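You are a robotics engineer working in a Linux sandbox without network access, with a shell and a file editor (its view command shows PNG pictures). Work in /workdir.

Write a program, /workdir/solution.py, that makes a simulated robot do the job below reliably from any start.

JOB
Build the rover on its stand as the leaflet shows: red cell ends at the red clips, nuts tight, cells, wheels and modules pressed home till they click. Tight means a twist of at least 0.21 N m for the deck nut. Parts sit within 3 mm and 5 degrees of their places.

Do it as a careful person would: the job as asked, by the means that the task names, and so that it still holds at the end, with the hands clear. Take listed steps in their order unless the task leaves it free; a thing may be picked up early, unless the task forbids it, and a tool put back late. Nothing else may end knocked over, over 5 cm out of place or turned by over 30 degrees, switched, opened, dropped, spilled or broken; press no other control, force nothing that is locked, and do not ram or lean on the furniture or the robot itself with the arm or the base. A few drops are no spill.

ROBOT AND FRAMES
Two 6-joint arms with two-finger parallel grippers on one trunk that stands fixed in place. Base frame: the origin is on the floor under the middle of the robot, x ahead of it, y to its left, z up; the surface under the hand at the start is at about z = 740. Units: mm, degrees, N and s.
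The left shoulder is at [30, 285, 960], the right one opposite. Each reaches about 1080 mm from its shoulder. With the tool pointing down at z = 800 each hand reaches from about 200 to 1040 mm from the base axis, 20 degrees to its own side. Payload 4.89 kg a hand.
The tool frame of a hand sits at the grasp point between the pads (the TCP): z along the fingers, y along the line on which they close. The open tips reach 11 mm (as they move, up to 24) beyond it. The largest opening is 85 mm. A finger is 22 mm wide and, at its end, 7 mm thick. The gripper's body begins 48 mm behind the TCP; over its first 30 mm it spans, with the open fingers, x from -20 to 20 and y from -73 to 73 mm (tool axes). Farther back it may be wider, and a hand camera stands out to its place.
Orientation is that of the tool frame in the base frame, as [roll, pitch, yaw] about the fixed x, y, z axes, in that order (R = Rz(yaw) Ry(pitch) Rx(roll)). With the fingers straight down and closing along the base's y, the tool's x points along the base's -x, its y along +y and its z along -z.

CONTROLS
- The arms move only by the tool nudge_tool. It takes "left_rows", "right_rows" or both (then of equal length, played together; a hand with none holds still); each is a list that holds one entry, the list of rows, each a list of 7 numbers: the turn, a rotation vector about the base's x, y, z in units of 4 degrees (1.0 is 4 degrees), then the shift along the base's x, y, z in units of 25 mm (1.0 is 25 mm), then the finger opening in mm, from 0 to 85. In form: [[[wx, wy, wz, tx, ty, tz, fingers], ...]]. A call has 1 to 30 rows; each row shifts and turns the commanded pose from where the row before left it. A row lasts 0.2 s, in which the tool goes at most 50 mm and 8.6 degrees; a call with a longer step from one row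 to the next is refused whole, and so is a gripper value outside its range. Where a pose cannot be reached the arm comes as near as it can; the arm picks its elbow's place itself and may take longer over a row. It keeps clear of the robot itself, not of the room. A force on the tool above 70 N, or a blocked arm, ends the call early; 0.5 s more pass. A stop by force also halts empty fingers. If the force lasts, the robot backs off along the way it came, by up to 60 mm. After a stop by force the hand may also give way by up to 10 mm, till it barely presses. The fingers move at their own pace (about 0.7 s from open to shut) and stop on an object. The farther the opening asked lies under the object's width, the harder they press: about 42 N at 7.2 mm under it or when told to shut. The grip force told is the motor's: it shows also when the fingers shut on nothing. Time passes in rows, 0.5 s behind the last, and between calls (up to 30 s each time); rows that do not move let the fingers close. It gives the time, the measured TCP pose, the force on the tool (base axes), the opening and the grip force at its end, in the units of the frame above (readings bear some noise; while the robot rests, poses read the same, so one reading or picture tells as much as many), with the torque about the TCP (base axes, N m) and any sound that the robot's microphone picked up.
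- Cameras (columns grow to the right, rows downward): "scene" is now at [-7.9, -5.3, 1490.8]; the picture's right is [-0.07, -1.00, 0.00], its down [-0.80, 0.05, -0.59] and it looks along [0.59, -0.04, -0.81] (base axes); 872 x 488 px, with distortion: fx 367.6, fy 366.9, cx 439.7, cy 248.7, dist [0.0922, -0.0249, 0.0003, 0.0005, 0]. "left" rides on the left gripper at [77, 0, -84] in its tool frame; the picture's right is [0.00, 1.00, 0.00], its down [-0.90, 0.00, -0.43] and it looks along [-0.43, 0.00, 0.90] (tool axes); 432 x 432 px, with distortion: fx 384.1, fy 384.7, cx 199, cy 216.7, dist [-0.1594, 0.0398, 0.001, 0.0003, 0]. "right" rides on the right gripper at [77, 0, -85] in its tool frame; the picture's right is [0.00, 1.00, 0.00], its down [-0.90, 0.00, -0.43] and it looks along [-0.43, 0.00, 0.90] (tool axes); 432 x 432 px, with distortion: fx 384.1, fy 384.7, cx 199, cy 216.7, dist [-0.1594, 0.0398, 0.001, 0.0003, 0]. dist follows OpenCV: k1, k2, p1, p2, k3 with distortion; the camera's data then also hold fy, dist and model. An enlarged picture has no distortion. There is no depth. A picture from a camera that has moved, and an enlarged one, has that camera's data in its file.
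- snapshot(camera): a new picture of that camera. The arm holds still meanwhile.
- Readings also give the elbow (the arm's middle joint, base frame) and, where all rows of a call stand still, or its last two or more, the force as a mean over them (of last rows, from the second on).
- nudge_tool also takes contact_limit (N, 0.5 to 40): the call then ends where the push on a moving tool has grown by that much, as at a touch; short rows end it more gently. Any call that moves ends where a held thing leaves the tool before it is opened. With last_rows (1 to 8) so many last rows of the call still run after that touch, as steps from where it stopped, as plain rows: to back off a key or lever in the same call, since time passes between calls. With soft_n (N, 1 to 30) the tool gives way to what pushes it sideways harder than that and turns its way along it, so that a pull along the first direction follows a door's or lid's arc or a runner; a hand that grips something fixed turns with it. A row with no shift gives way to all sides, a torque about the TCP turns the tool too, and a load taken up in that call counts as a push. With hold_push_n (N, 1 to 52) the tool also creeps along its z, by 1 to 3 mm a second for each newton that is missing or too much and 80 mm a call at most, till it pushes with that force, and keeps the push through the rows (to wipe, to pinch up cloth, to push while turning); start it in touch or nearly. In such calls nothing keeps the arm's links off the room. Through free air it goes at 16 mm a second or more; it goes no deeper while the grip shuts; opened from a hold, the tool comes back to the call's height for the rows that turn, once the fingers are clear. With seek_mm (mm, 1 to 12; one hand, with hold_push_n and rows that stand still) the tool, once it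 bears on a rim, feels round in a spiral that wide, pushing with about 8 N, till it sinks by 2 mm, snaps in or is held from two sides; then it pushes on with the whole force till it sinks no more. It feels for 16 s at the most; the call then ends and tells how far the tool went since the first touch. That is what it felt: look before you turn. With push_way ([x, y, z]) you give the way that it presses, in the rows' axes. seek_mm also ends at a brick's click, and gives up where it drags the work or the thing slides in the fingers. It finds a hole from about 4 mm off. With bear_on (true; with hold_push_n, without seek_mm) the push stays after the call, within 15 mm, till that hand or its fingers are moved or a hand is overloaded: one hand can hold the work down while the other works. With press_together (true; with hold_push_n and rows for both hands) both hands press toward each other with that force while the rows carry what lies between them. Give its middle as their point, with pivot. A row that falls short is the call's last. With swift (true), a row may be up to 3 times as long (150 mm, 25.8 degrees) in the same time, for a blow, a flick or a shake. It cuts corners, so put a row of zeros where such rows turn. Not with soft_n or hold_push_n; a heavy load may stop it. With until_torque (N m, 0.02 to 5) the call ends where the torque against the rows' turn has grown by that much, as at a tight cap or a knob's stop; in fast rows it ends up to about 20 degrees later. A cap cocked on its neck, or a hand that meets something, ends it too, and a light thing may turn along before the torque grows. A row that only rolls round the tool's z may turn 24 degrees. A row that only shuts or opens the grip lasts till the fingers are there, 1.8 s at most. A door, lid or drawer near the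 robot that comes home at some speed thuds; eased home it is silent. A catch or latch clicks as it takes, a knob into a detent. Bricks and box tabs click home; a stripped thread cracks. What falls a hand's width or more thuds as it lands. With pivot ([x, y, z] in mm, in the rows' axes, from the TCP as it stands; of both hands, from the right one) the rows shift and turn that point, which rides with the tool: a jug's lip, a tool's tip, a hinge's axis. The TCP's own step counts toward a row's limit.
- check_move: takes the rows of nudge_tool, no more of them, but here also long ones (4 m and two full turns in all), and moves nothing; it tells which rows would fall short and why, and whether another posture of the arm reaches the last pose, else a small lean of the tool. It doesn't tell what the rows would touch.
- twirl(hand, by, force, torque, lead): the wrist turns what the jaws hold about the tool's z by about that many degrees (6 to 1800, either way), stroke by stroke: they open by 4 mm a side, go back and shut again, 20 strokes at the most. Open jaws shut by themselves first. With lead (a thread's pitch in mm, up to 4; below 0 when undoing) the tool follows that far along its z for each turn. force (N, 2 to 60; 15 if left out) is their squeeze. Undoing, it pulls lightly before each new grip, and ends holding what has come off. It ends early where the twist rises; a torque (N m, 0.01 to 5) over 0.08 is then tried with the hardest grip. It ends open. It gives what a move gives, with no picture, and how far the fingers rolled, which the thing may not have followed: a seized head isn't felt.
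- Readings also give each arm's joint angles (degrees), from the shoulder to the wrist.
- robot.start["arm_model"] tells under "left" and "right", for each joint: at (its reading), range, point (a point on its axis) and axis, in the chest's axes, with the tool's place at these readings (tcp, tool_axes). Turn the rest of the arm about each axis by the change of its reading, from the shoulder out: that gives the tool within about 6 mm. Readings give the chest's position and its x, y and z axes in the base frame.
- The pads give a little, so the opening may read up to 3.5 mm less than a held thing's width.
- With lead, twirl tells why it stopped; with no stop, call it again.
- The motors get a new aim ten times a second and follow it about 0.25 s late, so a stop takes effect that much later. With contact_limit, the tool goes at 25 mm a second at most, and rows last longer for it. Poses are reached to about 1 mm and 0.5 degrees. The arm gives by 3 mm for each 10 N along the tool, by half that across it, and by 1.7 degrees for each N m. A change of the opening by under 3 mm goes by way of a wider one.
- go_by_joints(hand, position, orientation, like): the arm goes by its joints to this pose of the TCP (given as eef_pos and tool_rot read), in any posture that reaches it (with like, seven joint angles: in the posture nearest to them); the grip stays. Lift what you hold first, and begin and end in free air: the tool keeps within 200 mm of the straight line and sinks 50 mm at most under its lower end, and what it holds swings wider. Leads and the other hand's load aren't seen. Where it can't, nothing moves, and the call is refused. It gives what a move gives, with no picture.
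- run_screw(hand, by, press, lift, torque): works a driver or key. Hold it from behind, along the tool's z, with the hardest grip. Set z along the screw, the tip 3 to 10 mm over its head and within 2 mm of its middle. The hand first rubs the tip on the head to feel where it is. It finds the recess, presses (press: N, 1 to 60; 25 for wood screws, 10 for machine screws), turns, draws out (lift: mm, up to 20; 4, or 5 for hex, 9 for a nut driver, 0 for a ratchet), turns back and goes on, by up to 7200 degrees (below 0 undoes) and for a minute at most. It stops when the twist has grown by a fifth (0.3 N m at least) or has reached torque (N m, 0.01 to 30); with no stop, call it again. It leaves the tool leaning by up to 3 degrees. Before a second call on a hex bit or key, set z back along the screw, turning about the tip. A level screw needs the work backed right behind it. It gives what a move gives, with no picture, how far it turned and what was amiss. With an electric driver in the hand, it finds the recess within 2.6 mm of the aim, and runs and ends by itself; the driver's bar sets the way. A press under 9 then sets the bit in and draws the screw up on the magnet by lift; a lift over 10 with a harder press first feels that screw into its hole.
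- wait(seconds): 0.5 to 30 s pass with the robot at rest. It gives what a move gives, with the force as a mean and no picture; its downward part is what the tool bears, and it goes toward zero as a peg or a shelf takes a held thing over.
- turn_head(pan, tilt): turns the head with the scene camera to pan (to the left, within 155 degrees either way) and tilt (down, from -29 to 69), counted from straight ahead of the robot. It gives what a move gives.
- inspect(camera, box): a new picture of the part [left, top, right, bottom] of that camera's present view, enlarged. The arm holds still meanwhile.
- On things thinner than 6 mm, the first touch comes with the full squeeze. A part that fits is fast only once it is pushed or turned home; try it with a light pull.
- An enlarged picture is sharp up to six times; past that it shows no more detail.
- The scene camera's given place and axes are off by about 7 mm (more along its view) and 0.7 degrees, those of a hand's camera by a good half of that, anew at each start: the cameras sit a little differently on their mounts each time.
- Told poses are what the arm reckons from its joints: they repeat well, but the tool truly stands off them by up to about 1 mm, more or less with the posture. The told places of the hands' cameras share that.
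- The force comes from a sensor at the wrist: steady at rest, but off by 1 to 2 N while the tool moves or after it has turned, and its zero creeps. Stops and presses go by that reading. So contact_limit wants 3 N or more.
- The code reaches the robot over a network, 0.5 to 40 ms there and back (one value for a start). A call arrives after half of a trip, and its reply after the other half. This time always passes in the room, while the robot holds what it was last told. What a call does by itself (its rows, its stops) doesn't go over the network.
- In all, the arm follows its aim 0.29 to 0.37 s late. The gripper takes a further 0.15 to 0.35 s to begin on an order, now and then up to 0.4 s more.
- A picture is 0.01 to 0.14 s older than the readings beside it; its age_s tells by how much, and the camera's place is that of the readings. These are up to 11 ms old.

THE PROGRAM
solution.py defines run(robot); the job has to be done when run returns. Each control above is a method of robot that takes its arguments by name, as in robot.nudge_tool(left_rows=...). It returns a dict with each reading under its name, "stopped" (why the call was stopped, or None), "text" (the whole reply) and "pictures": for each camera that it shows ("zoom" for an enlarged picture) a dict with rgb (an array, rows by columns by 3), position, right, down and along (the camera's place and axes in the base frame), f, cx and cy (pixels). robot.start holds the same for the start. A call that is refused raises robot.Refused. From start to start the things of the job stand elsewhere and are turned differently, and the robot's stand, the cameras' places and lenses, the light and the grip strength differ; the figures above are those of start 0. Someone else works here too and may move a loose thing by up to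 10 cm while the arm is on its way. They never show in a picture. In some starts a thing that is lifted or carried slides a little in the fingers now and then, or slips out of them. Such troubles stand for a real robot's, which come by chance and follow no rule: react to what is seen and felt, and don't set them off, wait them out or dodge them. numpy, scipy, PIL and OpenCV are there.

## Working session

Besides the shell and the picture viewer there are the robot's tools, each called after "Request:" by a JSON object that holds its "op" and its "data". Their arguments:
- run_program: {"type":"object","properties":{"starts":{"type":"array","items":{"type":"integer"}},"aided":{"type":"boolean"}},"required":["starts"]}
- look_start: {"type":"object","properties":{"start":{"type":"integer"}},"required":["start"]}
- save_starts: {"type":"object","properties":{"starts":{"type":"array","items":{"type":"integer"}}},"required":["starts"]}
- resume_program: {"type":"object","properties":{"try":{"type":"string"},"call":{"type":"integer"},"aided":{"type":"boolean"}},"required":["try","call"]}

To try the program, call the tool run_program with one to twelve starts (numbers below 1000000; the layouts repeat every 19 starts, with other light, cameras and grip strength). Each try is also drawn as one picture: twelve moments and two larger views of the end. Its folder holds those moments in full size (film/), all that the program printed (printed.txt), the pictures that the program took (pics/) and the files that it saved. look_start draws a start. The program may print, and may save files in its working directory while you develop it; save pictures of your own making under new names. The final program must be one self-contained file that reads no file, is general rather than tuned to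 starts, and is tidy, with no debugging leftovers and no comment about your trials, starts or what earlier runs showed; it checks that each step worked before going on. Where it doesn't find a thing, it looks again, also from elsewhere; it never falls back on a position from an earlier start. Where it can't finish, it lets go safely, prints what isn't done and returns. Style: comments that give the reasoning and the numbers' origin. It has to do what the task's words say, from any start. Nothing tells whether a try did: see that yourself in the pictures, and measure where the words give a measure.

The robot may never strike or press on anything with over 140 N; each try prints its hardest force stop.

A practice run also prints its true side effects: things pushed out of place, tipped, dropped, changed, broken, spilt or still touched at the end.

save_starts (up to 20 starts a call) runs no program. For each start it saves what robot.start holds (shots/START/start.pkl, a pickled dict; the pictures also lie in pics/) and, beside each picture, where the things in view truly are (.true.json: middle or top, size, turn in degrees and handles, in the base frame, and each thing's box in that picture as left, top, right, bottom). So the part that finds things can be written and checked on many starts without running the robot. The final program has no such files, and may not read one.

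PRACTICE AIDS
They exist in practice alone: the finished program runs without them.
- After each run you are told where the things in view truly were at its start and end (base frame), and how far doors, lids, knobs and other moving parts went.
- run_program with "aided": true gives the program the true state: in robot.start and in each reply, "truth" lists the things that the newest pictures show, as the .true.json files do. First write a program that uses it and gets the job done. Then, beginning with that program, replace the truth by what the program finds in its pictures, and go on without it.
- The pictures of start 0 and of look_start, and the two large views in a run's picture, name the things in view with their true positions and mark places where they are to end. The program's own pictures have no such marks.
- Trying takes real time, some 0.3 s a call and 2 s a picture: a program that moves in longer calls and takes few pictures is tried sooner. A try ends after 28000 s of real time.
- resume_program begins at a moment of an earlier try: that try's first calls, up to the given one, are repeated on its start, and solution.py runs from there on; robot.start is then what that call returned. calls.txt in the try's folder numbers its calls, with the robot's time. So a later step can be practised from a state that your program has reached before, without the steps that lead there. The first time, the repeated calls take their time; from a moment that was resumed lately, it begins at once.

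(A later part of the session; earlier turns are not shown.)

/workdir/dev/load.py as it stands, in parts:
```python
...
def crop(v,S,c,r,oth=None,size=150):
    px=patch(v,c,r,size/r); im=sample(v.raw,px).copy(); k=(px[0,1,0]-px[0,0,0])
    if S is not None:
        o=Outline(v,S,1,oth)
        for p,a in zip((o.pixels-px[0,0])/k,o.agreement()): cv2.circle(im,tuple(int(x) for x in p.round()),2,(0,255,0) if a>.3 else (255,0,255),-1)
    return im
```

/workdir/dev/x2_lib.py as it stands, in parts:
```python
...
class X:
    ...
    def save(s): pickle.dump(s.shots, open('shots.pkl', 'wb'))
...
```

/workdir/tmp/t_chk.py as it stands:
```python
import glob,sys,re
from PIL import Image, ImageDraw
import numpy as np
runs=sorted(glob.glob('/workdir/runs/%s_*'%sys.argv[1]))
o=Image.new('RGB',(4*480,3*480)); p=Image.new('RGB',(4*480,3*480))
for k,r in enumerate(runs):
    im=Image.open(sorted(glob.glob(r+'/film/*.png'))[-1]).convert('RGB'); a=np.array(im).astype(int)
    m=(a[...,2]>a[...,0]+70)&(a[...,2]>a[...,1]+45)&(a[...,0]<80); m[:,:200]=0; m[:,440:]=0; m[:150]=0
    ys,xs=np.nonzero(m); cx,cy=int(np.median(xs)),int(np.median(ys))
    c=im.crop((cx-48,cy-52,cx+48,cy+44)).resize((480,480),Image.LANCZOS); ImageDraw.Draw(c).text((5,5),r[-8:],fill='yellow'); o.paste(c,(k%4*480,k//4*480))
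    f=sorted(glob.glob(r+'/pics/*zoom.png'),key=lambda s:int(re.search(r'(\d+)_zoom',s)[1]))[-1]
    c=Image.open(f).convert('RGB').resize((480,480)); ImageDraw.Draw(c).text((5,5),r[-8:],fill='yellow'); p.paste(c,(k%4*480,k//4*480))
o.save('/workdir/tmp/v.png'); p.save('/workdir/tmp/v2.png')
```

Request:
{"op": "run_program", "data": {"starts": [164,181,186], "aided": false}}

```text
start 164: the program ran to its end; ended at 1421 s after 550 calls; force stops 0; side effects: none; picture: runs/029_start164/film.png
truly, at the start (base frame, mm): gear motor middle [450.0, 112.0, 760.0], turned 89.0 degrees; gear motor middle [450.0, -213.0, 760.0], turned 91.0 degrees; gear motor middle [505.0, 112.0, 760.0], turned 89.0 degrees; gear motor middle [505.0, -213.0, 760.0], turned 91.0 degrees; deck spacer middle [357.0, 50.0, 750.0], turned 131.0 degrees; deck spacer middle [680.0, 102.0, 760.0], turned -64.0 degrees; top deck middle [685.0, -320.0, 765.0], turned 0.0 degrees; rover wheel middle [501.0, 196.0, 758.0], turned 154.0 degrees; rover wheel middle [451.0, -290.0, 758.0], turned -1.0 degrees; rover wheel middle [470.0, 315.0, 758.0], turned -90.0 degrees; rover wheel middle [470.0, -415.0, 758.0], turned -90.0 degrees; battery cell middle [694.0, 34.0, 759.0], turned -24.0 degrees; deck nut middle [618.0, -148.0, 757.0], turned -81.0 degrees; battery cell middle [634.0, 130.0, 759.0], turned -90.0 degrees; deck nut middle [602.0, -265.0, 757.0], turned 86.0 degrees; controller board middle [709.0, 162.0, 760.0], turned 81.0 degrees
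truly, at the end (base frame, mm): gear motor middle [520.0, -7.0, 791.0], turned -91.0 degrees; gear motor middle [520.0, -92.0, 791.0], turned -90.0 degrees; gear motor middle [652.0, -7.0, 791.0], turned -90.0 degrees; gear motor middle [652.0, -92.0, 791.0], turned -90.0 degrees; deck spacer middle [652.0, -50.0, 791.0], turned -71.0 degrees; top deck middle [586.0, -49.0, 808.0], turned -90.0 degrees; rover wheel middle [652.0, 15.0, 791.0], turned 179.0 degrees; rover wheel middle [652.0, -114.0, 791.0], turned 180.0 degrees; rover wheel middle [520.0, 15.0, 791.0], turned 179.0 degrees; rover wheel middle [520.0, -115.0, 791.0], turned 0.0 degrees; battery cell middle [608.0, -50.0, 790.0], turned -90.0 degrees; deck nut middle [652.0, -50.0, 814.0], turned -98.0 degrees; battery cell middle [564.0, -50.0, 791.0], turned -90.0 degrees; deck nut middle [520.0, -50.0, 814.0], turned 61.0 degrees; controller board middle [586.0, -49.0, 817.0], turned -90.0 degrees; sonar sensor middle [492.0, -49.0, 824.0], turned -90.0 degrees
spacer fitted at 119 s
spacer fitted at 155 s
cell fitted at 195 s
cell fitted at 229 s
line sensor fitted at 265 s
motor: the motor is not in the fingers
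motor: the motor is not where it was
motor fitted at 381 s
motor fitted at 431 s
motor: the motor does not go home
motor fitted at 654 s
motor fitted at 699 s
deck fitted at 731 s
nut: the twist at the wrist rose to the torque asked for
nut fitted at 928 s
nut: the twist at the wrist rose to the torque asked for
nut fitted at 1125 s
wheel fitted at 1161 s
wheel fitted at 1206 s
wheel fitted at 1245 s
wheel fitted at 1288 s
controller fitted at 1337 s
beacon fitted at 1373 s
sonar fitted at 1412 s
The rover is built.

start 181: the program ran to its end; ended at 1270 s after 499 calls; force stops 0; side effects: none; picture: runs/029_start181/film.png
truly, at the start (base frame, mm): gear motor middle [350.0, 113.0, 760.0], turned 90.0 degrees; gear motor middle [350.0, -212.0, 760.0], turned 90.0 degrees; gear motor middle [405.0, 113.0, 760.0], turned 90.0 degrees; gear motor middle [405.0, -212.0, 760.0], turned 90.0 degrees; deck spacer middle [293.0, -35.0, 760.0], turned 143.0 degrees; deck spacer middle [457.0, 38.0, 760.0], turned 43.0 degrees; top deck middle [585.0, -320.0, 765.0], turned 0.0 degrees; rover wheel middle [408.0, 199.0, 758.0], turned 91.0 degrees; rover wheel middle [370.0, -325.0, 758.0], turned -90.0 degrees; rover wheel middle [370.0, 315.0, 758.0], turned -90.0 degrees; rover wheel middle [370.0, -415.0, 758.0], turned -90.0 degrees; battery cell middle [589.0, 130.0, 759.0], turned -90.0 degrees; deck nut middle [476.0, -161.0, 757.0], turned -177.0 degrees; battery cell middle [559.0, 50.0, 759.0], turned 166.0 degrees; deck nut middle [507.0, -257.0, 757.0], turned -69.0 degrees; controller board middle [296.0, 186.0, 760.0], turned -174.0 degrees
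truly, at the end (base frame, mm): gear motor middle [420.0, -7.0, 791.0], turned -91.0 degrees; gear motor middle [420.0, -92.0, 791.0], turned -89.0 degrees; gear motor middle [552.0, -7.0, 791.0], turned -90.0 degrees; gear motor middle [552.0, -92.0, 791.0], turned -90.0 degrees; deck spacer middle [552.0, -50.0, 791.0], turned 87.0 degrees; top deck middle [485.0, -50.0, 808.0], turned -90.0 degrees; rover wheel middle [552.0, 15.0, 791.0], turned 0.0 degrees; rover wheel middle [552.0, -114.0, 791.0], turned 0.0 degrees; rover wheel middle [420.0, 15.0, 791.0], turned 179.0 degrees; rover wheel middle [420.0, -114.0, 791.0], turned 1.0 degrees; battery cell middle [464.0, -49.0, 791.0], turned -90.0 degrees; deck nut middle [552.0, -49.0, 814.0], turned 154.0 degrees; battery cell middle [508.0, -49.0, 791.0], turned -90.0 degrees; deck nut middle [420.0, -49.0, 814.0], turned -91.0 degrees; controller board middle [485.0, -50.0, 817.0], turned -90.0 degrees; sonar sensor middle [391.0, -50.0, 824.0], turned -90.0 degrees
spacer fitted at 116 s
spacer fitted at 150 s
cell fitted at 183 s
cell fitted at 216 s
line sensor fitted at 262 s
motor fitted at 325 s
motor fitted at 399 s
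motor fitted at 477 s
motor fitted at 525 s
deck fitted at 564 s
nut: the twist at the wrist rose to the torque asked for
nut fitted at 760 s
nut: the twist at the wrist rose to the torque asked for
nut fitted at 958 s
wheel fitted at 999 s
wheel fitted at 1042 s
wheel fitted at 1097 s
wheel fitted at 1134 s
controller fitted at 1169 s
beacon fitted at 1231 s
sonar fitted at 1263 s
The rover is built.

start 186: the program ran to its end; ended at 1202 s after 464 calls; force stops 0; side effects: none; picture: runs/029_start186/film.png
truly, at the start (base frame, mm): gear motor middle [350.0, 213.0, 760.0], turned 91.0 degrees; gear motor middle [350.0, -113.0, 760.0], turned 89.0 degrees; gear motor middle [405.0, 213.0, 760.0], turned 91.0 degrees; gear motor middle [405.0, -113.0, 760.0], turned 89.0 degrees; deck spacer middle [596.0, -17.0, 760.0], turned -97.0 degrees; deck spacer middle [405.0, 159.0, 760.0], turned 178.0 degrees; top deck middle [585.0, -220.0, 765.0], turned 0.0 degrees; rover wheel middle [287.0, 287.0, 758.0], turned -88.0 degrees; rover wheel middle [370.0, -225.0, 758.0], turned -90.0 degrees; rover wheel middle [370.0, 415.0, 758.0], turned -90.0 degrees; rover wheel middle [370.0, -315.0, 758.0], turned -90.0 degrees; battery cell middle [577.0, 153.0, 759.0], turned -152.0 degrees; deck nut middle [408.0, -27.0, 757.0], turned 50.0 degrees; battery cell middle [483.0, 150.0, 759.0], turned -52.0 degrees; deck nut middle [461.0, -191.0, 757.0], turned -109.0 degrees; controller board middle [289.0, 127.0, 760.0], turned -16.0 degrees
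truly, at the end (base frame, mm): gear motor middle [419.0, 93.0, 791.0], turned -91.0 degrees; gear motor middle [419.0, 9.0, 791.0], turned -89.0 degrees; gear motor middle [551.0, 92.0, 791.0], turned -90.0 degrees; gear motor middle [551.0, 8.0, 791.0], turned -90.0 degrees; top deck middle [485.0, 50.0, 808.0], turned -90.0 degrees; rover wheel middle [551.0, 115.0, 791.0], turned 180.0 degrees; rover wheel middle [551.0, -15.0, 791.0], turned 0.0 degrees; rover wheel middle [420.0, 116.0, 791.0], turned 179.0 degrees; rover wheel middle [419.0, -14.0, 791.0], turned 1.0 degrees; battery cell middle [463.0, 51.0, 790.0], turned -90.0 degrees; deck nut middle [551.0, 50.0, 814.0], turned -54.0 degrees; battery cell middle [507.0, 50.0, 791.0], turned -90.0 degrees; deck nut middle [419.0, 51.0, 814.0], turned -135.0 degrees; controller board middle [485.0, 50.0, 817.0], turned -90.0 degrees; sonar sensor middle [391.0, 50.0, 824.0], turned -91.0 degrees; line sensor middle [380.0, 51.0, 787.0], turned -90.0 degrees
spacer fitted at 111 s
spacer fitted at 150 s
cell fitted at 186 s
cell fitted at 221 s
line sensor fitted at 269 s
motor fitted at 315 s
motor: the left arm was stopped: stopped in row 4 (left hand): the held thing left the tool; the commanded pose is now the measured one
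motor fitted at 380 s
motor fitted at 444 s
motor fitted at 511 s
deck fitted at 544 s
nut: the twist at the wrist rose to the torque asked for
nut fitted at 736 s
nut: the twist at the wrist rose to the torque asked for
nut fitted at 929 s
wheel fitted at 963 s
wheel fitted at 1006 s
wheel fitted at 1044 s
wheel fitted at 1086 s
controller fitted at 1122 s
beacon fitted at 1158 s
sonar fitted at 1196 s
The rover is built.
```

```bash
cd /workdir && cmp solution.py tmp/final_029.py && echo same && timeout 20 python3 tmp/t_chk.py 029; python3 -c "
from PIL import Image
a=Image.open('tmp/v.png').crop((0,0,1440,480)); b=Image.open('tmp/v2.png').crop((0,0,1440,480))
W=Image.new('RGB',(1440,960)); W.paste(a,(0,0)); W.paste(b,(0,480)); W.save('tmp/v3.png')"; grep -nE "open\(|import (os|sys|json|pickle)|truth|imwrite|\.save\(" solution.py | head
```

```text
same
```

View /workdir/tmp/v3.png

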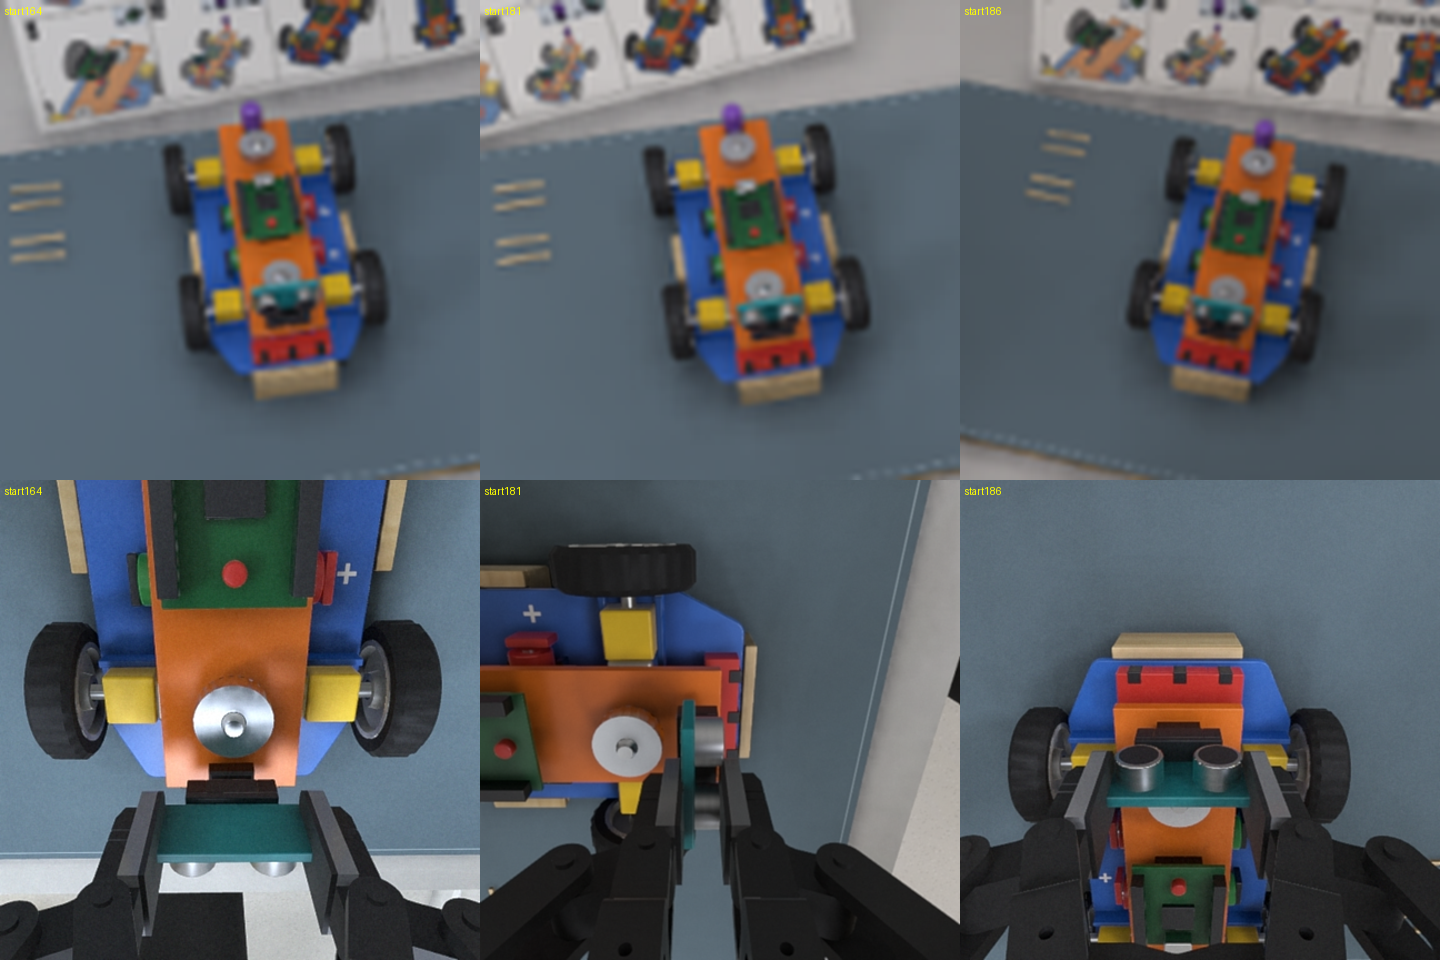

